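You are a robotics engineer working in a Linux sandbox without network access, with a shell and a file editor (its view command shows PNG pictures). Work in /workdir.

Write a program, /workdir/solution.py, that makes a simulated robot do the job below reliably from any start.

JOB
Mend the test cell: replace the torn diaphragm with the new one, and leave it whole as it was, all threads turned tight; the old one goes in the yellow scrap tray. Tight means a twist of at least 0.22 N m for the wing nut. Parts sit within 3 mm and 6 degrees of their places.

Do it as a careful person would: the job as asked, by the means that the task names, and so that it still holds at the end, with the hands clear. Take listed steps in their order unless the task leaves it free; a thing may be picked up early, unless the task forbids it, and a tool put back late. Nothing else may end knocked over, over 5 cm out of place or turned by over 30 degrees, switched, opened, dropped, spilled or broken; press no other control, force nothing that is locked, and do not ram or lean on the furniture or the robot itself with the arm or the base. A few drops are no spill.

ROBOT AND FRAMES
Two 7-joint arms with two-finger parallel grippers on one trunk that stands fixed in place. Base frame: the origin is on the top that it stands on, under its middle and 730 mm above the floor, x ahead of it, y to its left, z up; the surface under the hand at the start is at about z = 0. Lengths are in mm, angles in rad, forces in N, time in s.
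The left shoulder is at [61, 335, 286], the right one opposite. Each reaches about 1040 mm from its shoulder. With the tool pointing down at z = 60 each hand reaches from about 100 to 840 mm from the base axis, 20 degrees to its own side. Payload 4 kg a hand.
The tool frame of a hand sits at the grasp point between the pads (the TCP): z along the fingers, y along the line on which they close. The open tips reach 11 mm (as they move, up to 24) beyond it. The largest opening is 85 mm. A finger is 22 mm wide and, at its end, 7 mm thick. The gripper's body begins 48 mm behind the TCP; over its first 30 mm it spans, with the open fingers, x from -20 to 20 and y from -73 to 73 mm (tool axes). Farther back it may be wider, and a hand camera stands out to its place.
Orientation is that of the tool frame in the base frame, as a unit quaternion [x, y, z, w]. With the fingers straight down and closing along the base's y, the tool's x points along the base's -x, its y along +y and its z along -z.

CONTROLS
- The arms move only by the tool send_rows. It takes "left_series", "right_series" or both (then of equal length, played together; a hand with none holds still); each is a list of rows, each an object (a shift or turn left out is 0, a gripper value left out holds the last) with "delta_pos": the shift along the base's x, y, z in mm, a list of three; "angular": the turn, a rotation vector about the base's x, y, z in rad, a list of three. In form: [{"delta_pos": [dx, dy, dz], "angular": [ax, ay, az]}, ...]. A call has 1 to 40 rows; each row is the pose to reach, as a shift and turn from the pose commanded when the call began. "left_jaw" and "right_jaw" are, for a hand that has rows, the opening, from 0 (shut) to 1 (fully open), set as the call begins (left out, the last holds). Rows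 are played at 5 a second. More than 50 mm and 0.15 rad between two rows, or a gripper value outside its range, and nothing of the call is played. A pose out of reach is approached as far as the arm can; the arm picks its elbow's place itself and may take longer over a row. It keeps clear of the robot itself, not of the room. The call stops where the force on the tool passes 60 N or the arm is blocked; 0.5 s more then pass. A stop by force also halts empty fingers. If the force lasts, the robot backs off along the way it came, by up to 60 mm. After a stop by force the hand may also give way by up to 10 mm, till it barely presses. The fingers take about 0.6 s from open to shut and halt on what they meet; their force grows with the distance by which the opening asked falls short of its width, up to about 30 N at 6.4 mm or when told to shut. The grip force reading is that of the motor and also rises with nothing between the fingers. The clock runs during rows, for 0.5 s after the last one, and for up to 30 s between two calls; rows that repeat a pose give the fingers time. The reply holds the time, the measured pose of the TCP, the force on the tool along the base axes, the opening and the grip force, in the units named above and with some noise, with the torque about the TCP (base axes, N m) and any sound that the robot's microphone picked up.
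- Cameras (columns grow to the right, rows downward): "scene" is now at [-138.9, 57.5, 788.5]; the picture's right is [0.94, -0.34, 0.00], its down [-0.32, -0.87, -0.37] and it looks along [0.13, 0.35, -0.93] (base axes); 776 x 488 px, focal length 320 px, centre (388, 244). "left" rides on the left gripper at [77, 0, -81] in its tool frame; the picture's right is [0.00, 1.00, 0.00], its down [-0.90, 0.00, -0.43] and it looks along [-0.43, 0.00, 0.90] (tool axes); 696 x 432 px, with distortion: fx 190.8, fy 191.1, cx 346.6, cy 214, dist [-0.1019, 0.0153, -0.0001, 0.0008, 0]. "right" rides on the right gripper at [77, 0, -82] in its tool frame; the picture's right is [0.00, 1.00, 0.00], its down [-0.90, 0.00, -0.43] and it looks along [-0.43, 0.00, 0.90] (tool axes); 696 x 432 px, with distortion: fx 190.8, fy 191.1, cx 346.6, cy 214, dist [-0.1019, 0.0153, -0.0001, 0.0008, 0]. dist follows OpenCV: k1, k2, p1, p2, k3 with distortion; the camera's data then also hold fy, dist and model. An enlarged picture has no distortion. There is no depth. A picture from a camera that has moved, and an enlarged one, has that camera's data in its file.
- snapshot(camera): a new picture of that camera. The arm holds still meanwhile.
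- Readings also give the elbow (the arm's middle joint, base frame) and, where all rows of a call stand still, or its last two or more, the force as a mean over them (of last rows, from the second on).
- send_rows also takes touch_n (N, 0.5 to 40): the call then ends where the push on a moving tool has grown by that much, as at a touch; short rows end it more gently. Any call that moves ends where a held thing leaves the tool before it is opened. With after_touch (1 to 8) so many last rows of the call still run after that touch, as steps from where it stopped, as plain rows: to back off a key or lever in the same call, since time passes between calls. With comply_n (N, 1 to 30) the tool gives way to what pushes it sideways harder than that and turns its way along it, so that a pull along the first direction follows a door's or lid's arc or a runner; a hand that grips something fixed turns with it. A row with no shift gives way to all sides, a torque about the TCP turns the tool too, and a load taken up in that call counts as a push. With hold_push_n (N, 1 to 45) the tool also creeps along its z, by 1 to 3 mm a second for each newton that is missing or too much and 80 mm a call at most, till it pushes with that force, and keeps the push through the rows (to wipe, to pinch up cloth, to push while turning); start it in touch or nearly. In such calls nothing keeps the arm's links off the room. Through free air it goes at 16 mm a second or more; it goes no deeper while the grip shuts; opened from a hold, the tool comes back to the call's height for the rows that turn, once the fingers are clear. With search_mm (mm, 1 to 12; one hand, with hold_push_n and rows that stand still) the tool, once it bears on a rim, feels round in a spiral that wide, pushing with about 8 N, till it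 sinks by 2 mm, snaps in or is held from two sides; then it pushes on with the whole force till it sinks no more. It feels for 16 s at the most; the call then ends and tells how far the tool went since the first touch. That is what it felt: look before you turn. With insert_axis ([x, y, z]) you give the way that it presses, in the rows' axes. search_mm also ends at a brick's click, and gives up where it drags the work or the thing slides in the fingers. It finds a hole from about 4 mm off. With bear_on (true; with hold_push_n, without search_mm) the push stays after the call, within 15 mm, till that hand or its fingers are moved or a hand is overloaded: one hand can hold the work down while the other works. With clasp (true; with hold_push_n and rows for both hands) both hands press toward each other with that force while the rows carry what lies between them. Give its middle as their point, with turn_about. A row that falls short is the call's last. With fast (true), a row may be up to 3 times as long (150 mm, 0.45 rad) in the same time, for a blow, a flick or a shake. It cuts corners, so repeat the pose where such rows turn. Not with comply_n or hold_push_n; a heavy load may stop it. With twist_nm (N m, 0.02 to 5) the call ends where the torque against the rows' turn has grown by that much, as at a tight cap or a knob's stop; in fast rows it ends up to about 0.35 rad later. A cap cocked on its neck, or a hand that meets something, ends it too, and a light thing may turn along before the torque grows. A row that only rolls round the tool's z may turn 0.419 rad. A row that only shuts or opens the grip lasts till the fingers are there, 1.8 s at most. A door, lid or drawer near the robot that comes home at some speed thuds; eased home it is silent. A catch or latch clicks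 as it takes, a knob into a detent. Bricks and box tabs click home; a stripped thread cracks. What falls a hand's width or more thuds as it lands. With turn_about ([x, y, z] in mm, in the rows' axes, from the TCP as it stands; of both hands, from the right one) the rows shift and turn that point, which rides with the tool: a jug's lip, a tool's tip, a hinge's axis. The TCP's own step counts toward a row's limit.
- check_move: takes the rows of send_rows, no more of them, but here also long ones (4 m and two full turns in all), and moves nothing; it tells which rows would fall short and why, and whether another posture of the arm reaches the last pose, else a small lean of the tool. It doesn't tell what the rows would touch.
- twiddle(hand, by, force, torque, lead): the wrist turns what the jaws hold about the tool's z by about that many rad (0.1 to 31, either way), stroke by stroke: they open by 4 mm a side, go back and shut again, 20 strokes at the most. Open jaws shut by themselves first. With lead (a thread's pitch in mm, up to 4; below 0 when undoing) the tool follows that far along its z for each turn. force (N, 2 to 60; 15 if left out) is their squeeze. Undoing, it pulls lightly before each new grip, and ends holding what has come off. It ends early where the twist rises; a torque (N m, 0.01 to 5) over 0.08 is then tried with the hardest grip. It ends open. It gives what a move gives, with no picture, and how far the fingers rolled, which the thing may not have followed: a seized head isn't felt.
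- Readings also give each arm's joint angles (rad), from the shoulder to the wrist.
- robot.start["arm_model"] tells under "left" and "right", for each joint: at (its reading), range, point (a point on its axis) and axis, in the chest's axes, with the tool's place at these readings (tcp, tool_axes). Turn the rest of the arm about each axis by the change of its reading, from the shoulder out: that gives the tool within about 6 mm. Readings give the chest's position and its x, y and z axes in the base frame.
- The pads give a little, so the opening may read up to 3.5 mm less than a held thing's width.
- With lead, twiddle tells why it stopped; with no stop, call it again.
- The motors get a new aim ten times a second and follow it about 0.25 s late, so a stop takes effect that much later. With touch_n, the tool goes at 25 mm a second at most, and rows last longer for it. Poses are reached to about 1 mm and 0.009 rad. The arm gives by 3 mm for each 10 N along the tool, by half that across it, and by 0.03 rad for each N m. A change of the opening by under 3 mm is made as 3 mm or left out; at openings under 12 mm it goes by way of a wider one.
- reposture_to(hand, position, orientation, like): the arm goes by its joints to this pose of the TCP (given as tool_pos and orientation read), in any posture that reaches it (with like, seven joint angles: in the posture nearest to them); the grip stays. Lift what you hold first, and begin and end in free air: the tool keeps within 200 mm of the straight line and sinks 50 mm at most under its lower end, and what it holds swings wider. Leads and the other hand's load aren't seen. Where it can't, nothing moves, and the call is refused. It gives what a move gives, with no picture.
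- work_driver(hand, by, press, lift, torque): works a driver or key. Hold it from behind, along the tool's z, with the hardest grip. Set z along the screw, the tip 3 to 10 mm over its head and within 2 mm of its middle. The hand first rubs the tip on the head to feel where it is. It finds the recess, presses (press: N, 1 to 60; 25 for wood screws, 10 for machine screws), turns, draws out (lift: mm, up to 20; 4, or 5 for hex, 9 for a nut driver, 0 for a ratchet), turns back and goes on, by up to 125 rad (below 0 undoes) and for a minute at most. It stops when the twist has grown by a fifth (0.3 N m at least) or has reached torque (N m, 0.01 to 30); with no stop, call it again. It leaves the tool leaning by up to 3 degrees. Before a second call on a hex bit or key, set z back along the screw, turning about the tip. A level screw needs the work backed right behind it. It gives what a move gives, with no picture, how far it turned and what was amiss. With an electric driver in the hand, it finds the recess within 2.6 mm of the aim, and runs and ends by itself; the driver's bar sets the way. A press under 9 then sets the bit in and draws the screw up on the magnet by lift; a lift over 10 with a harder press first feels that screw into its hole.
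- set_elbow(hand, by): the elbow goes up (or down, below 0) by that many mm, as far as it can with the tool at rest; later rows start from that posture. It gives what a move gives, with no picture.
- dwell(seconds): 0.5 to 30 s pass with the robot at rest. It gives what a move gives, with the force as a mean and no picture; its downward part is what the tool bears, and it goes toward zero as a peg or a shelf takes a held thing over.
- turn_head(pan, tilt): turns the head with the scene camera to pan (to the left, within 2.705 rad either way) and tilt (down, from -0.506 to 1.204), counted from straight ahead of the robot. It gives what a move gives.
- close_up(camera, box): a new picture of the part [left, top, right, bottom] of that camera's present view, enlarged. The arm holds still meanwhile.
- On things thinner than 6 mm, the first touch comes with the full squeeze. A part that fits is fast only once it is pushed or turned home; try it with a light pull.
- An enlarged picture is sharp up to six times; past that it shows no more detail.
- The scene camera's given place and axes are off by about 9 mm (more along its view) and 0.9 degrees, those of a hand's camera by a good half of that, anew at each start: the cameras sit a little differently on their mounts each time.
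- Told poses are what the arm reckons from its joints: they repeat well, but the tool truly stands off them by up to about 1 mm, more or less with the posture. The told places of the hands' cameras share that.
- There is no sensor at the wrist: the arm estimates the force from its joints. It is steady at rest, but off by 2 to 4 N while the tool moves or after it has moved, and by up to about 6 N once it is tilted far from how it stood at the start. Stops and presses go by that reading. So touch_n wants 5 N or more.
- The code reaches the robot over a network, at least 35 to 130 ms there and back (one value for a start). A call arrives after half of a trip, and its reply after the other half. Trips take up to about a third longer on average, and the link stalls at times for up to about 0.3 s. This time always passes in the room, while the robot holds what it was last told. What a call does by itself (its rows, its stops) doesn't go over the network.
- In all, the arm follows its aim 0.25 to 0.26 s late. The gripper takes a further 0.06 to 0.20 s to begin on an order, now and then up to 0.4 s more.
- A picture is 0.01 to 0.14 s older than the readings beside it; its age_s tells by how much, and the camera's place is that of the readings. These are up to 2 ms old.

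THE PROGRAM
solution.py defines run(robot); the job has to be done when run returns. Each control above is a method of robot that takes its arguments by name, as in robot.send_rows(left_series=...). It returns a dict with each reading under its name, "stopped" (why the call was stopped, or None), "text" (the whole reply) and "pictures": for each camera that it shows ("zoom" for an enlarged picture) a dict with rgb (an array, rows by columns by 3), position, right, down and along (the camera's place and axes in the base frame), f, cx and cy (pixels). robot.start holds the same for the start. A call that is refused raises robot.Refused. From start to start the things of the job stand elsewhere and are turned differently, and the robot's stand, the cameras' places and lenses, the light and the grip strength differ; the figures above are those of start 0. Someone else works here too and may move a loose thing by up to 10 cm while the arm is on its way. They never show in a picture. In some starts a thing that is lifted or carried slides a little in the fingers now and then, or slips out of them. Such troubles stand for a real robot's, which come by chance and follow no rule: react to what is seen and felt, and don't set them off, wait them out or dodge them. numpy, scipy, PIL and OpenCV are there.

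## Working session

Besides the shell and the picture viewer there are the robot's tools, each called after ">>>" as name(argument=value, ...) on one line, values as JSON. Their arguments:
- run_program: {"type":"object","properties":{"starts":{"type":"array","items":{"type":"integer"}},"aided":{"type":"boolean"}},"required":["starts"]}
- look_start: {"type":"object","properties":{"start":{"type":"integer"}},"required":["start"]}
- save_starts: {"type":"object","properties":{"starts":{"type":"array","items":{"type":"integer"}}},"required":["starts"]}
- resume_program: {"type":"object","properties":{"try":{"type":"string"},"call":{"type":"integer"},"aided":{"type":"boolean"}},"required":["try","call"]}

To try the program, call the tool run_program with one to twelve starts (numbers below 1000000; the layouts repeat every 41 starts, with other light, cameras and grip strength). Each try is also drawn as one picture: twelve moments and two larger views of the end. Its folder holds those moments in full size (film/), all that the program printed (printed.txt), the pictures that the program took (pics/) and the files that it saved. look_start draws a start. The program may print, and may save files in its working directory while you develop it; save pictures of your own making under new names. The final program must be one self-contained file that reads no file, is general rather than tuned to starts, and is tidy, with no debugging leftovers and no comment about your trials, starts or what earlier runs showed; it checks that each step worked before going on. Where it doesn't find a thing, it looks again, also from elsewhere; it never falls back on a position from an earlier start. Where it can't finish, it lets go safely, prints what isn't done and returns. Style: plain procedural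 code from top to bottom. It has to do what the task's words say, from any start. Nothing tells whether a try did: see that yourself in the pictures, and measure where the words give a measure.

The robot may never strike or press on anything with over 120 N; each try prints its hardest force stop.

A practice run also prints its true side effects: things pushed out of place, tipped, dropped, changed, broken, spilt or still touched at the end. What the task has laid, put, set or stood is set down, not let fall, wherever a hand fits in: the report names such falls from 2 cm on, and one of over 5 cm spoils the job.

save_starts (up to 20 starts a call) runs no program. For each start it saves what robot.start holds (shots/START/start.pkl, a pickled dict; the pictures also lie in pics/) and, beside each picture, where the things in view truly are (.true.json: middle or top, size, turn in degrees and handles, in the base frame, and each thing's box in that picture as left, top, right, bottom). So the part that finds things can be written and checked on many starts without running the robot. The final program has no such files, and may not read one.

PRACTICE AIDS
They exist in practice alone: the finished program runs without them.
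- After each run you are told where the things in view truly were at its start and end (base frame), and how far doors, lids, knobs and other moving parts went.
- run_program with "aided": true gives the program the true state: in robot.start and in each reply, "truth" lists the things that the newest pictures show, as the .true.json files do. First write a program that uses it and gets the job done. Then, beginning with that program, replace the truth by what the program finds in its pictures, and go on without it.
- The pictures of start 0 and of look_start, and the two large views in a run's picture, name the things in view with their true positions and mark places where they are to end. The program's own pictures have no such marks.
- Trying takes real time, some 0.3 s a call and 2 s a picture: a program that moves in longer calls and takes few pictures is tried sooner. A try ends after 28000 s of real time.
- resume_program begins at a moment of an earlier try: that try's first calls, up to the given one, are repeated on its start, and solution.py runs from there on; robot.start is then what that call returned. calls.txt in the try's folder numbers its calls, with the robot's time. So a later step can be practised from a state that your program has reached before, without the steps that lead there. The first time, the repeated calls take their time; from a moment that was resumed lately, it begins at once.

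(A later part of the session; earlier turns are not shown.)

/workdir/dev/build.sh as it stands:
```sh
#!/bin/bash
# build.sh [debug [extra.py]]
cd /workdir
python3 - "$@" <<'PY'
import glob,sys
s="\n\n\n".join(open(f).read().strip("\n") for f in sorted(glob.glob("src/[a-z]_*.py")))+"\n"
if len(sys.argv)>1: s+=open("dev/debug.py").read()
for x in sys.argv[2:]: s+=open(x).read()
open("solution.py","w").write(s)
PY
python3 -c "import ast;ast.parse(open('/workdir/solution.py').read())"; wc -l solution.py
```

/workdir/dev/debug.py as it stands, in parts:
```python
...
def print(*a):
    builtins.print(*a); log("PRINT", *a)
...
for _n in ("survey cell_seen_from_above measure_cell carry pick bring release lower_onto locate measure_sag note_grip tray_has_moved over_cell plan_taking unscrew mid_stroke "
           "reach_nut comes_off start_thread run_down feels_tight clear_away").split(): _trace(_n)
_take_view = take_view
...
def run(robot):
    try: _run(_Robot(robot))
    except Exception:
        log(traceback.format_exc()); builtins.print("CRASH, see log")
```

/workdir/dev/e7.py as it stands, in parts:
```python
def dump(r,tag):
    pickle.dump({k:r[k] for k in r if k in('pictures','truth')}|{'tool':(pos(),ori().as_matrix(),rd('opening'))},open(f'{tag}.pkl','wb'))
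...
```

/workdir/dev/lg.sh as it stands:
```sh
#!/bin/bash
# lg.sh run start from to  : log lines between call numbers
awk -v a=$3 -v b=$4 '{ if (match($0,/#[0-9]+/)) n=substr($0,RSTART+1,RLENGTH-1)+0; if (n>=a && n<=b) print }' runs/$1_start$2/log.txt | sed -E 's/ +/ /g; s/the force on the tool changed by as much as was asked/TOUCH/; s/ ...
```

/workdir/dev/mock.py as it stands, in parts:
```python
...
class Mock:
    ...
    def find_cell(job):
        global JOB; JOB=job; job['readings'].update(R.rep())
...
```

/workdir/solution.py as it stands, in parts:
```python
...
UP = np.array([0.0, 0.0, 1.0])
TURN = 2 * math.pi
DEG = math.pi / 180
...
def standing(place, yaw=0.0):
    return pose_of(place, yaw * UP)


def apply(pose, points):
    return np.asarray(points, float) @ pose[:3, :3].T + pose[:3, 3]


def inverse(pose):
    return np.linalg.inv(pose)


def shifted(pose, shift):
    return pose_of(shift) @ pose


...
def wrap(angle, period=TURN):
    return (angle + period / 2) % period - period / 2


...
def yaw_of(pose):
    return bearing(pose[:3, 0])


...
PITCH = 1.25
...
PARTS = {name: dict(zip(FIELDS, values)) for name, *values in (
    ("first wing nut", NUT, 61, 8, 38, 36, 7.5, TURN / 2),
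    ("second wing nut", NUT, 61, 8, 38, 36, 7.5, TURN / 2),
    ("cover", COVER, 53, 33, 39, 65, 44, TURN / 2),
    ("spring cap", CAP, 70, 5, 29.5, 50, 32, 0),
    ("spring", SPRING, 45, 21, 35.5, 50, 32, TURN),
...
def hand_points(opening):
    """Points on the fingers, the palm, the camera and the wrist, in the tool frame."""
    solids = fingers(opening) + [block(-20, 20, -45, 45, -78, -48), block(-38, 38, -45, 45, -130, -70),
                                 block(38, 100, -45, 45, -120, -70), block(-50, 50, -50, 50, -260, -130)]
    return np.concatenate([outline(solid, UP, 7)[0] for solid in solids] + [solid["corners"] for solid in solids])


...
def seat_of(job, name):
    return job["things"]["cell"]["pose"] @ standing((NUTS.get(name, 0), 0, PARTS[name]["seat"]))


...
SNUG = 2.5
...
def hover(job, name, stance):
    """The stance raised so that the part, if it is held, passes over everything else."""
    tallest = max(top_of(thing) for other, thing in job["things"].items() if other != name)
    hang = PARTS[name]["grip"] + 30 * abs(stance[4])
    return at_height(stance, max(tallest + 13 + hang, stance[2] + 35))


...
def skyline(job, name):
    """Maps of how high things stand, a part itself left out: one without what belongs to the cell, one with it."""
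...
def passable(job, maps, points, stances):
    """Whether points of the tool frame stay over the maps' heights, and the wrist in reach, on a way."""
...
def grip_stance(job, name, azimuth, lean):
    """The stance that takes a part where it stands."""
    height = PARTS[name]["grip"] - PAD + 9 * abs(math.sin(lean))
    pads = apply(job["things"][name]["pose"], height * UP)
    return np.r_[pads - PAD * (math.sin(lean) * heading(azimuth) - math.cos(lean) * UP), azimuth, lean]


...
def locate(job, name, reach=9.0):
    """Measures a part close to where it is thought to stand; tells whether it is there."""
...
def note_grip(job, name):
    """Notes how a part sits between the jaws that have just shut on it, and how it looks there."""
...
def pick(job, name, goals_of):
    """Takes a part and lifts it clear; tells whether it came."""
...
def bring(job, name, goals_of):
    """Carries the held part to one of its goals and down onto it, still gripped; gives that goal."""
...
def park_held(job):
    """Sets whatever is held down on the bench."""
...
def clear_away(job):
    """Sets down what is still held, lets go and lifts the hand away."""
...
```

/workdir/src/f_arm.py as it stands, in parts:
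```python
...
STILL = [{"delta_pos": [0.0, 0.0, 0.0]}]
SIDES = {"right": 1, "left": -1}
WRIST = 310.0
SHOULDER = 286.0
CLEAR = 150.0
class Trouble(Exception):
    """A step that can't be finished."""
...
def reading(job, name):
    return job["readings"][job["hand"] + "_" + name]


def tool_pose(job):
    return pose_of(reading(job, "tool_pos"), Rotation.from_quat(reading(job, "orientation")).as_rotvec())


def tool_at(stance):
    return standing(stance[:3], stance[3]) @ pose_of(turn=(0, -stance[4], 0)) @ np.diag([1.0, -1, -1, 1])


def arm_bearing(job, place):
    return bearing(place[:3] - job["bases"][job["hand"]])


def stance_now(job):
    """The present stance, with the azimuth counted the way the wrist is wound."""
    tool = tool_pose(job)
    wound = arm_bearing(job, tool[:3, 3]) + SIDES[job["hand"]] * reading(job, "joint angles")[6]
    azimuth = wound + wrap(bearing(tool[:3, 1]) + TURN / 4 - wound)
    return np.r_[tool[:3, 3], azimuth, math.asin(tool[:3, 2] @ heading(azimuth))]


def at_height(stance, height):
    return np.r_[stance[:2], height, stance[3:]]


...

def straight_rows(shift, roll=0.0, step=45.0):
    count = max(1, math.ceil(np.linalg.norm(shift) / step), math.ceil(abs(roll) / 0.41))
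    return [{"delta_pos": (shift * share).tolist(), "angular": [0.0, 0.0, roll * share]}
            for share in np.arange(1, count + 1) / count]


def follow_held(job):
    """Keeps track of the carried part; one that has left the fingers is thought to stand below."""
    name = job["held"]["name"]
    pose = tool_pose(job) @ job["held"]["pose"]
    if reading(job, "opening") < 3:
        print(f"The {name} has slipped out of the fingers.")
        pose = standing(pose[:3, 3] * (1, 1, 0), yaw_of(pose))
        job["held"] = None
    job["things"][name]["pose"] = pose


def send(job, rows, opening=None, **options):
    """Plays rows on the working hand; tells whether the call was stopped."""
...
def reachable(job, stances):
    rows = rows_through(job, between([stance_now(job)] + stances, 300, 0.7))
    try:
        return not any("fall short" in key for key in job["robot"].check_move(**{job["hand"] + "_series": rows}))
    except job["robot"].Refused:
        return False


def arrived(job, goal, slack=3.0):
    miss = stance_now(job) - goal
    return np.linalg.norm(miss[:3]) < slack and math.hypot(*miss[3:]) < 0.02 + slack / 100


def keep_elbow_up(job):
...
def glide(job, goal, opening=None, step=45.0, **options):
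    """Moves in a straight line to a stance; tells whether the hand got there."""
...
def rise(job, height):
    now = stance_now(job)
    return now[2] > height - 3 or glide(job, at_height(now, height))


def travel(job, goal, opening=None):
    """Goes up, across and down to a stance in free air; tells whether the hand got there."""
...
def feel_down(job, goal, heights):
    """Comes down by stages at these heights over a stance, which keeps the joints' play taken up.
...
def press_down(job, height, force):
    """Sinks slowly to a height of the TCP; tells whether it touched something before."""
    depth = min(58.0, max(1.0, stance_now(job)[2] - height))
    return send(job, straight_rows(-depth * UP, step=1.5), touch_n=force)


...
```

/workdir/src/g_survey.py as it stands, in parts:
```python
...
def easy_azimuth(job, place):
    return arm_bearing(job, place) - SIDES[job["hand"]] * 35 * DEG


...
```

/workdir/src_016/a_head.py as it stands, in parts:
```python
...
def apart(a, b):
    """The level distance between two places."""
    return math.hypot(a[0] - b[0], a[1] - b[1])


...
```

```bash
cd /workdir; cp -r src src_019; python3 - <<'EOF'
import re
p='src/f_arm.py'; s=open(p).read()
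old=s[s.index("def straight_rows"):s.index("def follow_held")]
new='''def straight_rows(shift, step=45.0):
    count = max(1, math.ceil(np.linalg.norm(shift) / step))
    return [{"delta_pos": (shift * (i + 1) / count).tolist()} for i in range(count)]


def rolling_rows(roll, lift=0.0):
    """Rows that ease into and out of a roll about the upright, which keeps the hand on its axis."""
    count = max(2, math.ceil(abs(roll) / 0.16))
    shares = (1 - np.cos(np.arange(1, count + 1) * math.pi / count)) / 2
    return [{"delta_pos": [0.0, 0.0, lift * share], "angular": [0.0, 0.0, roll * share]} for share in shares]


'''
s=s.replace(old,new).replace("straight_rows(-depth * UP, step=1.5)","straight_rows(-depth * UP, 1.5)")
open(p,'w').write(s)
EOF
cat > src/j_nuts.py <<'EOF'
# ----------------------------------------------------------- the wing nuts

QUARTER = TURN / 4
STUD_TIP = 68.0
ROLL_OPENING = 48
PRIED = 8.65
AMPLE_TWIST = 0.36


def mid_stroke(job, name):
    """The middle of half a turn of azimuths that the hand can roll through over a nut's stud."""
    if name not in job["strokes"]:
        place = apply(seat_of(job, name), PARTS[name]["grip"] * UP)
        maps, points = skyline(job, name), hand_points(ROLL_OPENING)
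        for turn in sorted(range(-100, 50, 10), key=lambda degrees: abs(degrees + 24)):
            middle = np.r_[place, arm_bearing(job, place) + SIDES[job["hand"]] * turn * DEG, 0]
            over = at_height(middle, CLEAR)
            way = [over, middle, middle - (0, 0, 0, QUARTER + 0.22, 0), middle + (0, 0, 10, QUARTER + 0.08, 0), middle, over]
            if passable(job, maps, points, way) and reachable(job, way):
                job["strokes"][name] = middle[3]
                break
        else:
            raise Trouble(f"the hand can't turn the {name}")
    return job["strokes"][name]


def grip_wings(job, name, azimuth):
    """Rolls the open jaws to an azimuth round a nut on its stud and shuts them; tells whether they hold its wings."""
    goal = grip_stance(job, name, azimuth, 0)
    if reading(job, "opening") < ROLL_OPENING - 4:
        send(job, STILL * 2, ROLL_OPENING)
    send(job, rolling_rows(azimuth - stance_now(job)[3], PITCH * (azimuth - stance_now(job)[3]) / TURN))
    if reading(job, "elbow")[2] < 440:
        keep_elbow_up(job)
    if not (arrived(job, goal, 1.8) or glide(job, goal) or glide(job, goal)):
        raise Trouble(f"the hand can't roll over the {name}")
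    send(job, STILL * 2, 0)
    return 5 < reading(job, "opening") < 10


def leave_stud(job, name):
    """Rolls the hand to the middle of its stroke and lifts it."""
    if not job["held"]:
        send(job, STILL * 2, ROLL_OPENING)
    stance = np.r_[stance_now(job)[:3], mid_stroke(job, name), 0]
    rise(job, stance[2] + 8 * bool(job["held"]))
    send(job, rolling_rows(stance[3] - stance_now(job)[3]))
    rise(job, hover(job, name, stance)[2])


def reach_nut(job, name):
    """Looks how a nut stands on its stud and grips its wings."""
    thing, middle = job["things"][name], mid_stroke(job, name)
    for turn in (0, -0.6, 0.6, 0):
        stance = grip_stance(job, name, middle, 0)
        over = hover(job, name, stance)
        if travel(job, over + (0, 0, 0, turn, 0), ROLL_OPENING) and locate(job, name, 3):
            thing["pose"][:2, 3] = stance[:2]
            if (arrived(job, over) or glide(job, over)) and feel_down(job, stance, (30, 20, 0)):
                if grip_wings(job, name, middle + wrap(yaw_of(thing["pose"]) - middle, TURN / 2)):
                    return
            leave_stud(job, name)
    raise Trouble(f"the {name} can't be gripped on its stud")


def regrip(job, name, roll):
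    """Lets a nut's wings go and takes them again half a turn from there."""
    if not grip_wings(job, name, stance_now(job)[3] + roll):
        leave_stud(job, name)
        reach_nut(job, name)


def turn_nut(job, name, angle, sink=0.0, **options):
    """Rolls the gripped nut along its thread; tells whether the roll was stopped."""
    thing, before = job["things"][name], stance_now(job)[3]
    stopped = send(job, rolling_rows(angle, PITCH * angle / TURN - sink), **options)
    turned = stance_now(job)[3] - before
    thing["pose"] = standing(thing["pose"][:3, 3] + PITCH * turned / TURN * UP, before + turned)
    return stopped or abs(turned - angle) > 0.1


def comes_off(job):
    """Pulls lightly on the gripped nut; tells whether it follows, and else takes the pull back."""
    before = stance_now(job)[2]
    send(job, straight_rows(5 * UP, 2) + straight_rows(5 * UP))
    if stance_now(job)[2] > before + 1.3:
        return True
    send(job, straight_rows(-5 * UP))
    return False


def unscrew(job, name):
    """Turns a nut off its stud and lifts it."""
    reach_nut(job, name)
    thing = job["things"][name]
    for _ in range(24):
        turn_nut(job, name, max(mid_stroke(job, name) + QUARTER - stance_now(job)[3], 0.05))
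        in_hand = inverse(tool_pose(job)) @ thing["pose"]
        if thing["pose"][2, 3] > STUD_TIP - 2.5 and reading(job, "opening") > 5 and comes_off(job):
            thing["pose"] = tool_pose(job) @ in_hand
            note_grip(job, name)
            leave_stud(job, name)
            return
        regrip(job, name, -TURN / 2)
    raise Trouble(f"the {name} doesn't come off")


def on_stud(job, name):
    pose = shifted(seat_of(job, name), (STUD_TIP - PARTS[name]["seat"]) * UP)
    return [{"pose": pose, "entry": 1, "slack": SNUG, "azimuths": [mid_stroke(job, name)]}]


def start_thread(job, name):
    """Sets a nut on its stud and turns it till a pull shows that the thread has taken."""
    for _ in range(6):
        if (job["held"] or pick(job, name, on_stud)) and bring(job, name, on_stud):
            held, job["held"] = job["held"], None
            job["things"][name]["pose"] = on_stud(job, name)[0]["pose"]
            turn_nut(job, name, -QUARTER, sink=1.0, twist_nm=0.5)
            if not comes_off(job):
                return
            job["held"] = held
            leave_stud(job, name)
        park_held(job)
    raise Trouble(f"the {name} doesn't take the thread")


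def feels_tight(job, name):
    """Turns the gripped nut on in small steps while the twist grows; tells whether it then was ample.

    The twist is what the reading drops by as the jaws let go."""
    for _ in range(8):
        twist = reading(job, "ft_torque")[2]
        if twist > 0.6 or reading(job, "opening") > PRIED:
            send(job, STILL * 3, ROLL_OPENING)
            if twist - reading(job, "ft_torque")[2] > AMPLE_TWIST:
                return True
            regrip(job, name, 0)
        if stance_now(job)[3] < mid_stroke(job, name) - QUARTER - 0.1:
            break
        turn_nut(job, name, -0.1)
    return False


def run_down(job, name, height=0.0):
    """Turns the gripped nut down till it is tight or its foot is at a height, and lets it go."""
    thing, low = job["things"][name], mid_stroke(job, name) - QUARTER
    for _ in range(36):
        angle = (height - thing["pose"][2, 3]) / PITCH * TURN
        if angle > -0.1:
            break
        if stance_now(job)[3] < low + 0.08:
            regrip(job, name, TURN / 2)
        stopped = turn_nut(job, name, max(low - stance_now(job)[3], angle), twist_nm=0.45)
        if (stopped or reading(job, "opening") > PRIED) and feels_tight(job, name):
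            break
    else:
        raise Trouble(f"the {name} doesn't come tight")
    leave_stud(job, name)
    if thing["pose"][2, 3] > PARTS[name]["seat"] + 2.2:
        raise Trouble(f"the {name} binds before it is home")
EOF
cat > dev/res.py <<'EOF'
# res.py rundir call "python statements using job"  -> builds solution.py that resumes from the state saved at that call
import sys,glob,pickle,base64,zlib,subprocess
d,n,code=sys.argv[1],int(sys.argv[2]),sys.argv[3]
job=pickle.load(open(glob.glob(f'/workdir/runs/{d}/s{n:04d}_*.pkl')[0],'rb')); m=pickle.load(open(f'/workdir/runs/{d}/maps.pkl','rb'))
m['lens']=dict(m['lens'],slopes={},rgb=m['lens']['rgb']*0); job.update(m)
b=base64.b85encode(zlib.compress(pickle.dumps(job),9)).decode()
open('/tmp/extra.py','w').write(f'''
import base64, zlib
def _run(robot):
    job = pickle.loads(zlib.decompress(base64.b85decode({b!r})))
    job["robot"] = robot; job["readings"].update({{k: v for k, v in robot.start.items()}}); _S["job"] = job; _S["n"] = {n}
    pickle.dump({{k: job[k] for k in ("lens", "places", "ground", "bare")}}, open("maps.pkl", "wb"))
    try:
        {code}
    except Trouble as t: print("TROUBLE", t)
    clear_away(job)
''')
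subprocess.run(['/workdir/dev/build.sh','debug','/tmp/extra.py'])
EOF
sed -i 's/"reach_nut comes_off/"reach_nut grip_wings_ comes_off/; s/grip_wings_ //' dev/debug.py; python3 dev/res.py 019_start4 431 'tighten_nuts(job)'; ls -la solution.py
```

```text
1603 solution.py
-rw-r--r-- 1 agent agent 729832 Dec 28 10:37 solution.py
```

>>> resume_program(try="019_start4", call=431, aided=true)

```text
start 4: the program ran to its end; ended at 979 s after 187 calls; force stops 0; side effects: none; picture: runs/020_start4/film.png
truly, at the start (base frame, mm): new diaphragm middle [41.0, 211.0, 10.0], turned -75.0 degrees; clamp ring middle [156.0, 156.0, 46.0], turned -135.0 degrees; cell cover middle [156.0, 156.0, 72.0], turned -135.0 degrees; wing nut middle [204.0, 204.0, 75.0], turned -135.0 degrees; wing nut middle [107.0, 107.0, 75.0], turned -135.0 degrees; yellow scrap tray top [322.0, 279.0, 4.0], turned -135.0 degrees; leaflet middle [431.0, 50.0, 133.0], turned -143.0 degrees; air hose middle [459.0, 516.0, 3.0]; air hose middle [388.0, 586.0, 3.0]; hose plug middle [511.0, 598.0, 8.0], turned 103.0 degrees; hose plug middle [542.0, 567.0, 8.0], turned -32.0 degrees; hose plug middle [471.0, 638.0, 8.0], turned -19.0 degrees; hose plug middle [440.0, 669.0, 8.0], turned 122.0 degrees; scrap tray middle [322.0, 279.0, 14.0], turned -135.0 degrees
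truly, at the end (base frame, mm): cell cover middle [155.0, 156.0, 72.0], turned -135.0 degrees; wing nut middle [204.0, 204.0, 75.0], turned 32.0 degrees; wing nut middle [108.0, 108.0, 75.0], turned 178.0 degrees; torn diaphragm middle [323.0, 280.0, 14.0], turned -151.0 degrees; yellow scrap tray top [322.0, 280.0, 4.0], turned -135.0 degrees; scrap tray middle [322.0, 280.0, 14.0], turned -135.0 degrees; leaflet middle [431.0, 50.0, 133.0], turned -143.0 degrees; hose plug middle [440.0, 669.0, 8.0], turned 122.0 degrees; air hose middle [388.0, 586.0, 3.0]
```

```bash
cd /workdir; dev/lg.sh 020 4 446 475 150; echo ...; grep -n -B6 -A14 "> feels_tight" runs/020_start4/log.txt | sed -E 's/^[0-9]+[-:]//; s/ +/ /g; s/; the commanded pose.*//; s/stopped in row/STOP/; s/\(right hand\)//' | cut -c1-170 | head -100
```

```text
 #446 send1 t601 [107.1 107.6 127.1] az63.8 F [0.0, 0.3, 0.7] Tz -0.09 o 8.1 e643 j3 -0.40 j7 -0.60 
 #447 send2 t602 [105.4 107. 121. ] az64.2 F [2.4, 1.5, 1.1] Tz -0.14 o 8.1 e642 j3 -0.39 j7 -0.61 {'touch_n': 12} 
 #448 send2 t603 [107.1 107.6 113.2] az64.0 F [-0.9, 1.1, 0.8] Tz -0.03 o 8.1 e638 j3 -0.38 j7 -0.61 {'touch_n': 12} 
 #449 send9 t605 [106.9 106.7 105.7] az64.0 F [-0.8, 0.3, 1.2] Tz -0.01 o 8.1 e636 j3 -0.38 j7 -0.62 {'touch_n': 6} STOP 9 : TOUCH; the commanded pose
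 < lower_onto [] #449 True off goal [ 0.55 -0.45 -0.75] cpu 0.1
 < bring ['first wing nut', 'on_stud'] #449 [106.45 107.38 68. ] checks 1 cpu 0.1
 #450 send10 t608 [106.7 107.9 105.4] az-26.3 F [-1.6, 2.9, 3.5] Tz -0.02 o 8.1 e643 j3 0.06 j7 -1.87 {'twist_nm': 0.5} 
 #451 send4 t610 [106.7 107.9 105.5] az-26.2 F [-1.4, 5.8, -6.9] Tz -0.02 o 8.1 e643 j3 0.06 j7 -1.87 
 #452 send1 t610 [106.7 107.9 105.4] az-26.2 F [-1.7, 2.7, 3.7] Tz -0.02 o 8.1 e643 j3 0.06 j7 -1.87 
 < comes_off [] #452 False cpu 0.0
 < start_thread ['first wing nut'] #452 False checks 3 cpu 1.2
 > run_down ['first wing nut'] #452
 #453 send2 t612 [107.3 107.2 104. ] az-26.1 F [0.4, 0.2, 1.3] Tz -0.12 o 48.4 e642 j3 0.06 j7 -1.86 
 #454 send20 t616 [107.6 107.1 105.3] az153.5 F [0.0, 2.5, -0.1] Tz -0.13 o 48.4 e609 j3 -0.78 j7 0.65 
 #455 send2 t618 [107.3 107.4 105.1] az153.5 F [1.4, 2.4, 0.2] Tz -0.02 o 8.1 e610 j3 -0.77 j7 0.65 
 #456 send20 t622 [107.5 107.5 104.5] az-26.0 F [0.4, 2.1, 0.5] Tz -0.07 o 8.1 e643 j3 0.06 j7 -1.86 {'twist_nm': 0.45} 
 #457 send2 t624 [107.5 107.5 104.5] az-26.0 F [0.7, 2.1, 0.4] Tz -0.08 o 48.0 e643 j3 0.06 j7 -1.86 
 #458 send20 t628 [107.5 107.2 104.9] az154.1 F [0.4, 1.3, 0.3] Tz -0.09 o 48.0 e606 j3 -0.80 j7 0.65 
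 #459 send2 t630 [107.5 107.3 104.9] az154.1 F [0.3, 2.3, 1.0] Tz -0.03 o 8.1 e607 j3 -0.79 j7 0.64 
 #460 send20 t635 [107.3 107.6 104.2] az-25.9 F [0.3, 1.0, 1.8] Tz -0.01 o 8.1 e642 j3 0.06 j7 -1.85 {'twist_nm': 0.45} 
 #461 send2 t636 [107.3 107.6 104.2] az-25.9 F [0.4, 1.0, 1.8] Tz -0.02 o 48.4 e642 j3 0.06 j7 -1.85 
 #462 send20 t641 [107.7 107.6 104.9] az153.9 F [0.6, 0.7, 0.6] Tz 0.04 o 48.4 e607 j3 -0.79 j7 0.64 
 #463 send2 t642 [107. 107.6 104.8] az153.8 F [1.3, 1.2, 1.3] Tz 0.0 o 8.1 e607 j3 -0.79 j7 0.64 
 #464 send20 t647 [107.7 107.3 104.2] az-26.1 F [2.1, 3.5, 1.2] Tz -0.11 o 8.1 e642 j3 0.07 j7 -1.86 {'twist_nm': 0.45} 
 #465 send2 t648 [107.3 107.2 104.1] az-25.8 F [0.5, 0.1, 0.0] Tz -0.18 o 48.4 e642 j3 0.07 j7 -1.85 
 #466 send20 t653 [107.1 107.1 104.9] az153.5 F [0.8, 1.1, 0.2] Tz -0.01 o 48.4 e608 j3 -0.78 j7 0.64 
 #467 send2 t654 [107.2 107.4 104.9] az153.5 F [1.0, 1.1, 0.7] Tz -0.06 o 8.1 e608 j3 -0.78 j7 0.64 
 #468 send20 t659 [107.6 107.4 104.3] az-25.8 F [0.9, -0.3, -0.4] Tz 0.02 o 8.1 e643 j3 0.07 j7 -1.84 {'twist_nm': 0.45} 
 #469 send2 t660 [107.5 107.5 104.3] az-25.8 F [0.5, 0.1, -0.4] Tz 0.01 o 48.4 e642 j3 0.07 j7 -1.85 
 #470 send20 t665 [107.3 107. 105. ] az153.8 F [2.4, -0.3, -0.1] Tz 0.03 o 48.4 e609 j3 -0.78 j7 0.64 
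 #471 send1 t666 [106.9 107.5 103.5] az154.7 F [0.2, 1.5, 0.8] Tz -0.11 o 48.4 e606 j3 -0.79 j7 0.67 
 #472 send2 t667 [106.4 108. 103.3] az154.7 F [-0.9, 3.0, 0.4] Tz -0.14 o 8.1 e605 j3 -0.79 j7 0.67 
 #473 send20 t672 [108.3 106.9 102.6] az-26.2 F [4.0, 1.6, 0.3] Tz -0.09 o 8.1 e642 j3 0.07 j7 -1.88 {'twist_nm': 0.45} 
 #474 send2 t673 [106.6 107.9 102.4] az-26.3 F [-0.5, 0.7, 1.8] Tz 0.05 o 47.7 e642 j3 0.07 j7 -1.89 
 #475 send20 t678 [106.6 107.5 102.8] az153.8 F [0.6, 1.4, 1.2] Tz -0.12 o 47.7 e606 j3 -0.78 j7 0.65 
...
 #568 send2 t911 [202.7 204.2 99.4] az144.9 F [0.3, 0.2, -0.4] Tz -0.12 o 8.1 e571 j3 -0.48 j7 0.91 
 #569 send20 t916 [204.2 203.3 99. ] az-35.2 F [3.3, 0.5, 0.9] Tz -0.16 o 8.1 e582 j3 0.34 j7 -1.70 {'twist_nm': 0.45} 
 #570 send2 t917 [202.6 203.9 98.7] az-35.0 F [-1.4, 0.5, -0.1] Tz -0.07 o 48.0 e582 j3 0.33 j7 -1.70 
 #571 send20 t922 [203.4 204.1 100.1] az144.8 F [-0.5, 1.3, -1.1] Tz 0.03 o 48.0 e572 j3 -0.48 j7 0.91 
 #572 send2 t923 [203.3 204. 99.8] az144.8 F [-0.5, 0.2, -0.9] Tz 0.01 o 8.1 e571 j3 -0.48 j7 0.91 
 #573 send20 t926 [203.8 204.1 99.4] az59.3 F [0.2, 0.0, 1.7] Tz -0.45 o 8.1 e585 j3 -0.08 j7 -0.33 {'twist_nm': 0.45} STOP 11 : the torque grew by the amount asked
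 > feels_tight ['second wing nut'] #573
 #574 send2 t927 [203.8 204.2 99.4] az55.5 F [0.0, -1.9, 1.4] Tz 0.56 o 8.4 e585 j3 -0.07 j7 -0.38 
 #575 send2 t928 [203.9 204.2 99.4] az49.9 F [1.2, 0.5, -0.2] Tz 0.49 o 8.4 e585 j3 -0.04 j7 -0.46 
 #576 send2 t929 [204. 204.1 99.4] az44.2 F [2.2, 1.7, 0.2] Tz 0.34 o 8.4 e585 j3 -0.02 j7 -0.54 
 #577 send2 t930 [204. 204.1 99.4] az38.4 F [0.7, -0.2, 0.1] Tz 0.51 o 8.4 e585 j3 0.01 j7 -0.62 
 #578 send2 t931 [204.1 204.1 99.4] az32.9 F [1.1, 1.6, 0.5] Tz 0.53 o 8.4 e585 j3 0.03 j7 -0.70 
 #579 send2 t932 [204. 204. 99.4] az27.5 F [-0.2, 0.8, -0.1] Tz 0.72 o 9.6 e585 j3 0.05 j7 -0.78 
 #580 send3 t934 [204. 204. 99.4] az26.0 F [-0.5, 0.3, 1.3] Tz -0.08 o 48.4 e585 j3 0.06 j7 -0.81 
 < feels_tight ['second wing nut'] #580 True checks 0 cpu 0.0
 #581 send2 t935 [204. 204. 99.4] az26.0 F [-0.6, 0.3, 1.2] Tz -0.09 o 48.4 e585 j3 0.06 j7 -0.81 
 #582 send4 t936 [203.6 204. 99.1] az55.0 F [-0.7, 1.6, 0.2] Tz -0.08 o 48.4 e584 j3 -0.07 j7 -0.39 
 #583 send1 t937 [203.6 204. 142.7] az54.9 F [0.3, -0.3, 0.9] Tz -0.12 o 48.4 e600 j3 -0.08 j7 -0.39 
 < run_down ['second wing nut'] #583 False z 60.41 checks 0 cpu 0.3
 > reach_nut ['first wing nut'] #583
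 #584 send4 t938 [106.6 107.2 141.8] az63.9 F [1.3, 1.6, 0.5] Tz -0.02 o 48.4 e655 j3 -0.14 j7 -0.43 
--
 #588 send4 t943 [106.9 107.1 99.4] az64.1 F [-0.4, 0.9, -0.4] Tz -0.11 o 48.4 e639 j3 -0.13 j7 -0.44 {'touch_n': 12} 
 #589 send4 t944 [106.1 107.2 98.7] az30.0 F [0.6, 0.7, -0.7] Tz -0.04 o 48.4 e641 j3 0.03 j7 -0.92 
 #590 send2 t946 [106.3 106.7 98.5] az30.1 F [0.7, -1.2, -0.2] Tz 0.08 o 8.1 e641 j3 0.03 j7 -0.92 
 < reach_nut ['first wing nut'] #590 False checks 0 cpu 0.6
 > run_down ['first wing nut'] #590
 #591 send7 t947 [106.3 106.8 98.5] az28.1 F [0.5, -0.2, 2.0] Tz -0.3 o 8.1 e640 j3 0.04 j7 -0.95 {'twist_nm': 0.45} STOP 3 : the torque grew by the amount asked
 > feels_tight ['first wing nut'] #591
 #592 send2 t948 [106.2 106.9 98.5] az23.9 F [0.1, -0.9, 0.0] Tz 0.37 o 8.4 e640 j3 0.06 j7 -1.01 
 #593 send2 t949 [106.2 107. 98.4] az18.1 F [1.6, 3.4, 0.6] Tz 0.42 o 8.4 e640 j3 0.09 j7 -1.09 
 #594 send2 t950 [106.2 107.2 98.4] az12.7 F [0.8, 0.2, 1.5] Tz 0.3 o 8.4 e640 j3 0.12 j7 -1.17 
 #595 send2 t951 [106.2 107.3 98.4] az6.9 F [0.0, 3.3, 1.0] Tz 0.5 o 8.4 e640 j3 0.14 j7 -1.25 
 #596 send2 t952 [106.2 107.3 98.4] az1.5 F [0.6, 3.7, 0.7] Tz 0.56 o 8.4 e640 j3 0.17 j7 -1.32 
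 #597 send2 t953 [106.1 107.4 98.4] az-4.1 F [0.0, 3.7, -0.3] Tz 0.67 o 8.7 e639 j3 0.19 j7 -1.40 
 #598 send3 t955 [106.3 107.3 98.7] az-5.5 F [0.3, -0.2, 0.5] Tz 0.07 o 47.7 e639 j3 0.20 j7 -1.42 
 < feels_tight ['first wing nut'] #598 True checks 0 cpu 0.0
 #599 send2 t956 [106.3 107.3 98.8] az-5.5 F [0.2, -0.3, 0.7] Tz 0.07 o 47.7 e639 j3 0.20 j7 -1.42 
 #600 send8 t958 [106.3 106.8 98.9] az64.0 F [0.4, 0.7, 0.8] Tz -0.05 o 47.7 e639 j3 -0.14 j7 -0.46 
 #601 send1 t959 [106.6 106.9 141.8] az63.9 F [0.0, 1.8, 0.1] Tz -0.04 o 47.7 e655 j3 -0.16 j7 -0.44 
 < run_down ['first wing nut'] #601 False z 60.88 checks 0 cpu 0.1
 < locate ['first wing nut'] #602 True q [0.67, 0.43, 0.67] at [106.91 107.12 60.88] err [-1.09 -0.88 -0.12] yaw -2.3 true 178.0 tilt 0/0.0 checks 0 cpu 0.8
 > reach_nut ['second wing nut'] #602
--
 #607 send5 t966 [202.8 203.3 97.8] az55.0 F [-0.6, 0.7, 1.4] Tz -0.02 o 47.7 e586 j3 -0.10 j7 -0.41 {'touch_n': 12} 
 #608 send3 t967 [202.7 204. 98.4] az32.0 F [1.2, -0.2, -0.2] Tz -0.11 o 47.7 e587 j3 -0.00 j7 -0.74 
 #609 send2 t968 [203. 203.4 98. ] az32.2 F [0.1, 0.0, 1.1] Tz -0.27 o 8.1 e586 j3 -0.00 j7 -0.74 
 < reach_nut ['second wing nut'] #609 False checks 0 cpu 1.0
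 > run_down ['second wing nut'] #609
 #610 send8 t970 [202.8 203.3 98. ] az31.9 F [-0.1, 0.6, -1.3] Tz 0.25 o 8.1 e587 j3 0.00 j7 -0.75 {'twist_nm': 0.45} STOP 3 : the torque grew by the amount asked
 > feels_tight ['second wing nut'] #610
 #611 send2 t970 [202.9 203.4 98. ] az27.1 F [-0.1, 0.2, 2.0] Tz 0.67 o 9.9 e586 j3 0.02 j7 -0.82 
 #612 send3 t972 [202.9 203.4 98. ] az25.5 F [-0.1, 1.7, 1.0] Tz -0.08 o 48.4 e586 j3 0.03 j7 -0.84 
 < feels_tight ['second wing nut'] #612 True checks 0 cpu 0.0
 #613 send2 t973 [202.9 203.4 98. ] az25.5 F [-0.1, 1.7, 1.0] Tz -0.07 o 48.4 e586 j3 0.03 j7 -0.84 
 #614 send4 t975 [203.1 203.3 98. ] az54.7 F [1.4, 2.0, 1.8] Tz -0.04 o 48.4 e585 j3 -0.11 j7 -0.42 
 #615 send1 t975 [202.9 203. 141.7] az54.8 F [-0.2, 0.3, -0.3] Tz 0.03 o 48.4 e602 j3 -0.12 j7 -0.41 
 < run_down ['second wing nut'] #615 False z 60.40 checks 0 cpu 0.0
 < locate ['second wing nut'] #616 True q [0.57, 0.49, 0.31] at [202.39 202.98 60.4 ] err [-1.61 -1.02 -0.6 ] yaw 31.9 true 32.0 tilt 0/0.0 checks 0 cpu 0.9
 > clear_away [] #616
 #617 send3 t978 [202.9 203.2 141.7] az54.8 F [-0.2, 0.0, 0.7] Tz -0.01 o 68.5 e602 j3 -0.12 j7 -0.41 
 #618 send2 t979 [203.2 203.4 220.4] az54.8 F [-0.5, 0.7, 0.3] Tz -0.19 o 68.5 e622 j3 -0.12 j7 -0.41 
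 < clear_away [] #618 False checks 0 cpu 0.0
```

```bash
cd /workdir; python3 - <<'EOF'
p='src/j_nuts.py'; s=open(p).read()
s=s.replace("rolling_rows(azimuth - stance_now(job)[3], PITCH * (azimuth - stance_now(job)[3]) / TURN)","rolling_rows(azimuth - stance_now(job)[3])")
open(p,'w').write(s)
EOF
cat > /tmp/x.py <<'EOF'
def _run(robot):
    start = robot.start
    job = {"robot": robot, "readings": dict(start), "hand": "right", "mount": np.eye(4), "things": {},
           "held": None, "strokes": {},
           "bases": {hand: np.array([*start["arm_model"][hand]["point"][0][:2], 0.0]) for hand in SIDES}}
    _S["job"] = job
    cell = find_cell(job)[:3, 3]
    job["robot"] = robot.r
    k = int(round(start["right_tool_pos"][0] * 10)) % 1000
    out = []
    travel(job, np.r_[cell[:2], 140, easy_azimuth(job, cell), 0])
    t0 = _time.time()
    for lean in (0, 22 * DEG):
        for turn in (0, -50, 50):
            for x in range(-175, 476, 25):
                for y in range(50, 476, 25):
                    p = np.array([x, y, 0.0])
                    end = np.r_[x, y, 30, easy_azimuth(job, p) + turn * DEG, lean]
                    wrist = apply(tool_at(end), -WRIST * UP)
                    if np.linalg.norm(wrist - job["bases"]["right"] - SHOULDER * UP) > 735 or apart(p, job["bases"]["left"]) < 75 or apart(p, (0, 0)) < 75: continue
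                    if x > 290 and y < 260: continue
                    out.append((x, y, turn, lean, reachable(job, [np.r_[stance_now(job)[:4], lean], at_height(end, 125), end])))
    pickle.dump((cell, out), open("reach.pkl", "wb"))
    print(len(out), _time.time() - t0)
EOF
dev/build.sh debug /tmp/x.py
```

```text
1617 solution.py
```

>>> run_program(starts=[10], aided=true)

```text
start 10: the program ran to its end; ended at 139 s after 1757 calls; force stops 0; side effects: none; picture: runs/021_start10/film.png
truly, at the start (base frame, mm): new diaphragm middle [260.0, 175.0, 10.0], turned 179.0 degrees; clamp ring middle [156.0, 226.0, 46.0], turned -135.0 degrees; cell cover middle [156.0, 226.0, 72.0], turned -135.0 degrees; wing nut middle [204.0, 274.0, 75.0], turned -135.0 degrees; wing nut middle [107.0, 178.0, 75.0], turned -135.0 degrees; yellow scrap tray top [322.0, 350.0, 4.0], turned -135.0 degrees; leaflet middle [346.0, 4.0, 133.0], turned -140.0 degrees; air hose middle [459.0, 587.0, 3.0]; scrap tray middle [322.0, 350.0, 14.0], turned -135.0 degrees; air hose middle [388.0, 657.0, 3.0]; hose plug middle [542.0, 638.0, 8.0], turned -32.0 degrees; hose plug middle [511.0, 669.0, 8.0], turned 103.0 degrees; hose plug middle [471.0, 708.0, 8.0], turned -19.0 degrees; hose plug middle [440.0, 740.0, 8.0], turned 122.0 degrees
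truly, at the end (base frame, mm): new diaphragm middle [260.0, 175.0, 10.0], turned 179.0 degrees; cell cover middle [156.0, 226.0, 72.0], turned -135.0 degrees; wing nut middle [204.0, 274.0, 75.0], turned -135.0 degrees; wing nut middle [107.0, 178.0, 75.0], turned -135.0 degrees; yellow scrap tray top [322.0, 350.0, 4.0], turned -135.0 degrees; scrap tray middle [322.0, 350.0, 14.0], turned -135.0 degrees; leaflet middle [346.0, 4.0, 133.0], turned -140.0 degrees
1747 881.0526540279388
```

```bash
cd /workdir; cp runs/021_start10/reach.pkl dev/reach.pkl; python3 - <<'EOF'
import pickle
cell,out=pickle.load(open('dev/reach.pkl','rb'))
D={}
for x,y,t,l,ok in out: D.setdefault((round(l,1),x,y),{})[t]=ok
print('      '+''.join('%3d'%(y//10) for y in range(50,476,25))+'   |'+''.join('%3d'%(y//10) for y in range(50,476,25)))
for x in range(-175,476,25):
    print('%5d '%x+'   |'.join(''.join('  .' if (l,x,y) not in D else '%3s'%(''.join(c for t,c in ((-50,'m'),(0,'o'),(50,'p')) if D[l,x,y].get(t)).replace('mop','#') or 'x') for y in range(50,476,25)) for l in (0,.4)))
EOF
```

```text
        5  7 10 12 15 17 20 22 25 27 30 32 35 37 40 42 45 47   |  5  7 10 12 15 17 20 22 25 27 30 32 35 37 40 42 45 47
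 -175   x  x  x  x  x  x  x  x  x  x  x  x  x  .  .  .  .  .   |  x  x  x  x  x  x  x  x  x  x  x  x  x  x  x  x  x  x
 -150   x  x  x  x  x  x  x  x  x  x  x  x  x  .  .  .  .  .   |  x  x  x  x  x  x  x  x  x  x  x  x  x  x  x  x  x  x
 -125   x  x  x  x  x  x  x  x  x  x  x  x  x  x  .  .  .  .   |  x  x  x  x  x  x  x  x  x  x  x  x  x  x  x  x  x  x
 -100   x  x  x  x  x  x  x  x  x  x  x  x  x  x  .  .  .  .   |  x  x  x  x  x  x  x  x  x  x  x  x  x  x  x  x  x  x
  -75   x  x  x  x  x  x  x  x  x  x  x  x  x  x  .  .  .  .   |  x  x  x  x  x  x  x  x  x  x  x  x  x  x  x  x  x  x
  -50   .  x  x  x  x  x  x  x  x  x  x  x  x  x  .  .  .  .   |  .  x  x  x  x  x  x  x  x  x  x  x  x  x  x  x  x  x
  -25   .  x  x  x  x  x  x  x  x  x  x  x  x  x  .  .  .  .   |  .  x  x  x  x  x  x  x  x  x  x  x  x  x  x  x  x  x
    0   .  x  x  x  x  x  x  x  x  x  .  .  .  x  x  .  .  .   |  .  x  x  p  x  x  x  x  x  x  .  .  .  x  x  x  x  x
   25   .  x  x  x  x  x  x  x  x  .  .  .  .  .  x  .  .  .   |  .  x  p  p  x  x  x  x  x  .  .  .  .  .  x  x  x  x
   50   .  o  x  x  x  x  x  x  x  .  .  .  .  .  .  .  .  .   |  .  x  p  p  p  x  x  x  x  .  .  .  .  .  .  x  x  x
   75  mo  #  #  m  x  x  x  x  x  .  .  .  .  .  .  .  .  .   |  x  x  #  # op  p  x  x  x  .  .  .  .  .  .  x  x  x
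  100   #  #  #  #  m  x  x  x  x  .  .  .  .  .  x  .  .  .   | op  #  #  #  #  p  x  x  x  .  .  .  .  .  x  x  x  x
  125   #  #  #  #  #  x  x  x  x  x  .  .  .  x  x  .  .  .   |  #  #  #  #  # op  p  x  x  x  .  .  .  x  x  x  x  x
  150   #  #  #  #  #  #  o  x  x  x  x  x  x  x  .  .  .  .   |  #  #  #  #  #  # op  x  x  x  x  x  x  x  x  x  x  x
  175   #  #  #  #  #  #  #  o  x  x  x  x  x  x  .  .  .  .   |  #  #  #  #  #  #  # op  x  x  x  x  x  x  x  x  x  x
  200   #  #  #  #  #  #  #  # op  x  x  x  x  x  .  .  .  .   |  #  #  #  #  #  #  # op op  x  x  x  x  x  x  x  x  x
  225   #  #  #  #  #  #  #  #  #  x  x  x  x  x  .  .  .  .   |  #  #  #  #  #  #  # op op  p  x  x  x  x  x  x  x  x
  250   #  #  #  #  #  #  #  #  #  #  p  x  x  x  .  .  .  .   |  #  #  #  #  #  #  #  # op op  p  x  x  x  x  x  x  x
  275   #  #  #  #  #  #  #  #  #  #  #  p  x  .  .  .  .  .   |  #  #  #  #  #  #  #  #  # op op  p  x  x  x  x  x  x
  300   .  .  .  .  .  .  .  .  .  #  #  #  p  .  .  .  .  .   |  .  .  .  .  .  .  .  .  .  #  # op  p  x  x  x  x  x
  325   .  .  .  .  .  .  .  .  .  #  #  #  x  .  .  .  .  .   |  .  .  .  .  .  .  .  .  .  #  #  # op  p  x  x  x  .
  350   .  .  .  .  .  .  .  .  .  #  #  #  .  .  .  .  .  .   |  .  .  .  .  .  .  .  .  .  #  #  # op op  p  x  x  .
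  375   .  .  .  .  .  .  .  .  .  #  #  x  .  .  .  .  .  .   |  .  .  .  .  .  .  .  .  .  #  #  # op op op  x  x  .
  400   .  .  .  .  .  .  .  .  .  #  #  .  .  .  .  .  .  .   |  .  .  .  .  .  .  .  .  .  #  # op op op op  p  .  .
  425   .  .  .  .  .  .  .  .  .  #  x  .  .  .  .  .  .  .   |  .  .  .  .  .  .  .  .  .  #  # op op op op  p  .  .
  450   .  .  .  .  .  .  .  .  .  #  .  .  .  .  .  .  .  .   |  .  .  .  .  .  .  .  .  .  # op op op op  p  .  .  .
  475   .  .  .  .  .  .  .  .  .  .  .  .  .  .  .  .  .  .   |  .  .  .  .  .  .  .  .  . op op op op op  p  .  .  .
```

```bash
cd /workdir; cut -c1-200 runs/021_start10/log.txt | head -20; head -14 runs/021_start10/calls.txt; dev/lg.sh 019 10 0 38 150; python3 - <<'EOF'
import pickle,glob
for s in (10,17,1,35):
    j=pickle.load(open(sorted(glob.glob(f'runs/019_start{s}/s*.pkl'))[2],'rb'))
    print(s,{k:v for k,v in j['readings'].items() if k in('left_tool_pos','left_elbow','left_joint angles','head pan, tilt')})
EOF
```

```text
 > cell_seen_from_above [] #0
    #1 send1 t9 [376.1  12.6 350.5] az-180.0 F [-0.5, -0.1, 0.5] Tz 0.05 o 85.3 e678 j3 0.00 j7 2.32  
    #2 send3 t10 [389.7 490.6 400.3] az-180.0 F [-0.9, -1.0, -1.4] Tz -0.07 o 85.3 e703 j3 0.52 j7 -2.61  
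    #3 send13 t14 [181.6 816.2 399.7] az-129.8 F [-1.6, 0.5, -0.5] Tz 0.04 o 85.3 e646 j3 0.84 j7 -2.41  
    #5 send16 t18 [182.9 209.6 350.4] az59.7 F [-0.6, -0.2, 0.5] Tz 0.08 o 85.3 e627 j3 0.32 j7 -0.20  
    #6 send2 t19 [159.1 235.  349.9] az45.2 F [-1.3, 1.3, 0.3] Tz 0.03 o 85.3 e613 j3 0.36 j7 -0.49  
    #7 TRUTH wing nut [107.0, 178.0, 75.0] yaw -135.0 tilt 0
 < cell_seen_from_above [] #8 True q [0.59] checks 1 cpu 1.4
 PRINT 1747 881.0526540279388
1 9.3 s send_rows
2 10.4 s send_rows
3 14.4 s send_rows
4 14.4 s check_move
5 18.2 s send_rows
6 19.2 s send_rows
7 19.3 s snapshot
8 19.3 s close_up
9 21.8 s send_rows
10 22.6 s send_rows
11 22.7 s check_move
12 22.7 s check_move
13 22.8 s check_move
14 22.9 s check_move
 > survey [] #0
 > cell_seen_from_above [] #0
 #1 send1 t9 [376.1 12.6 349.8] az-180.0 F [0.6, 0.3, 0.2] Tz 0.08 o 85.3 e678 j3 0.00 j7 2.32 
 #2 send3 t10 [389.8 490.7 400.1] az-180.0 F [-0.8, -1.0, -1.8] Tz -0.04 o 85.3 e703 j3 0.52 j7 -2.61 
 #3 send13 t14 [179.2 816.3 399.3] az-129.9 F [-1.6, -0.3, -0.7] Tz -0.09 o 85.3 e645 j3 0.84 j7 -2.41 
 #5 send16 t17 [183.1 209.7 350. ] az59.7 F [-0.1, -1.3, -0.9] Tz 0.03 o 85.3 e628 j3 0.32 j7 -0.19 
 #6 send2 t18 [158.5 234.6 350. ] az45.3 F [0.2, 0.5, 0.5] Tz 0.01 o 85.3 e614 j3 0.36 j7 -0.49 
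 #7 TRUTH wing nut [107.0, 178.0, 75.0] yaw -135.0 tilt 0
 < cell_seen_from_above [] #8 True q [0.57] checks 1 cpu 1.4
 > measure_cell [] #8
 #10 send8 t22 [167.8 228.4 240.6] az105.3 F [-0.2, 1.1, -1.0] Tz 0.03 o 85.3 e616 j3 0.14 j7 0.52 
 #14 send8 t25 [210.5 272.2 240.2] az44.8 F [-0.3, 0.6, 0.6] Tz 0.02 o 85.3 e569 j3 0.38 j7 -0.41 
 #18 send3 t26 [124.8 185.6 239.3] az45.5 F [0.4, 0.1, -0.3] Tz 0.13 o 85.3 e640 j3 0.40 j7 -0.47 
 #19 TRUTH stud cap [-219.0, 4.0, 12.0] yaw -125.0 tilt 0
 #22 send3 t28 [154.6 215.6 149.9] az44.9 F [0.5, -1.2, 0.5] Tz 0.08 o 85.3 e598 j3 0.36 j7 -0.42 
 #26 send10 t31 [166.9 228.6 150.7] az-24.8 F [-0.4, -0.3, 0.8] Tz 0.01 o 85.3 e574 j3 0.68 j7 -1.46 
 #30 send9 t34 [167.5 229.3 149.7] az-90.0 F [-0.7, -0.3, -0.5] Tz -0.01 o 85.3 e548 j3 0.93 j7 -2.47 
 #31 set_0 t36 [167.7 229.4 149.9] az-89.8 F [-0.6, -1.2, 0.9] Tz 0.13 o 85.3 e593 j3 0.22 j7 -2.83 
 #35 send3 t38 [167.6 228.7 240.1] az-89.8 F [-0.4, 0.4, 0.0] Tz 0.07 o 85.3 e614 j3 0.23 j7 -2.85 
 residual 0.3472004698488732 7
 < measure_cell [] #37 True checks 7 cpu 4.5
 < survey [] #37 False {'cell': (([155.73, 226.07, 0. ]), 45.0), 'tray': (([322.23, 349.57, 0. ]), 45.0), 'new diaphragm': (([260.73, 175.07, 0. ]), 9
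 > unscrew ['first wing nut'] #37
 > reach_nut ['first wing nut'] #37
 < mid_stroke ['first wing nut'] #38 1.13 checks 1 cpu 0.0
10 {'left_tool_pos': [180.2, 815.7, 399.9], 'left_joint angles': [-0.925, 0.532, 0.843, 0.97, -0.398, 1.784, -2.41], 'left_elbow': [185.2, 508.1, 646.1], 'head pan, tilt': [0.621, 0.925]}
17 {'left_tool_pos': [236.6, 798.1, 400.1], 'left_joint angles': [-0.787, 0.546, 0.902, 0.965, -0.433, 1.799, -2.429], 'left_elbow': [212.1, 494.0, 643.1], 'head pan, tilt': [0.733, 1.201]}
1 {'left_tool_pos': [54.7, 829.7, 399.5], 'left_joint angles': [-1.197, 0.522, 0.796, 0.972, -0.374, 1.775, -2.384], 'left_elbow': [131.0, 531.9, 648.0], 'head pan, tilt': [1.0, 1.154]}
35 {'left_tool_pos': [23.6, 828.8, 399.7], 'left_joint angles': [-1.211, 0.552, 0.923, 0.967, -0.442, 1.803, -2.276], 'left_elbow': [132.0, 542.9, 642.0], 'head pan, tilt': [0.415, 1.084]}
```

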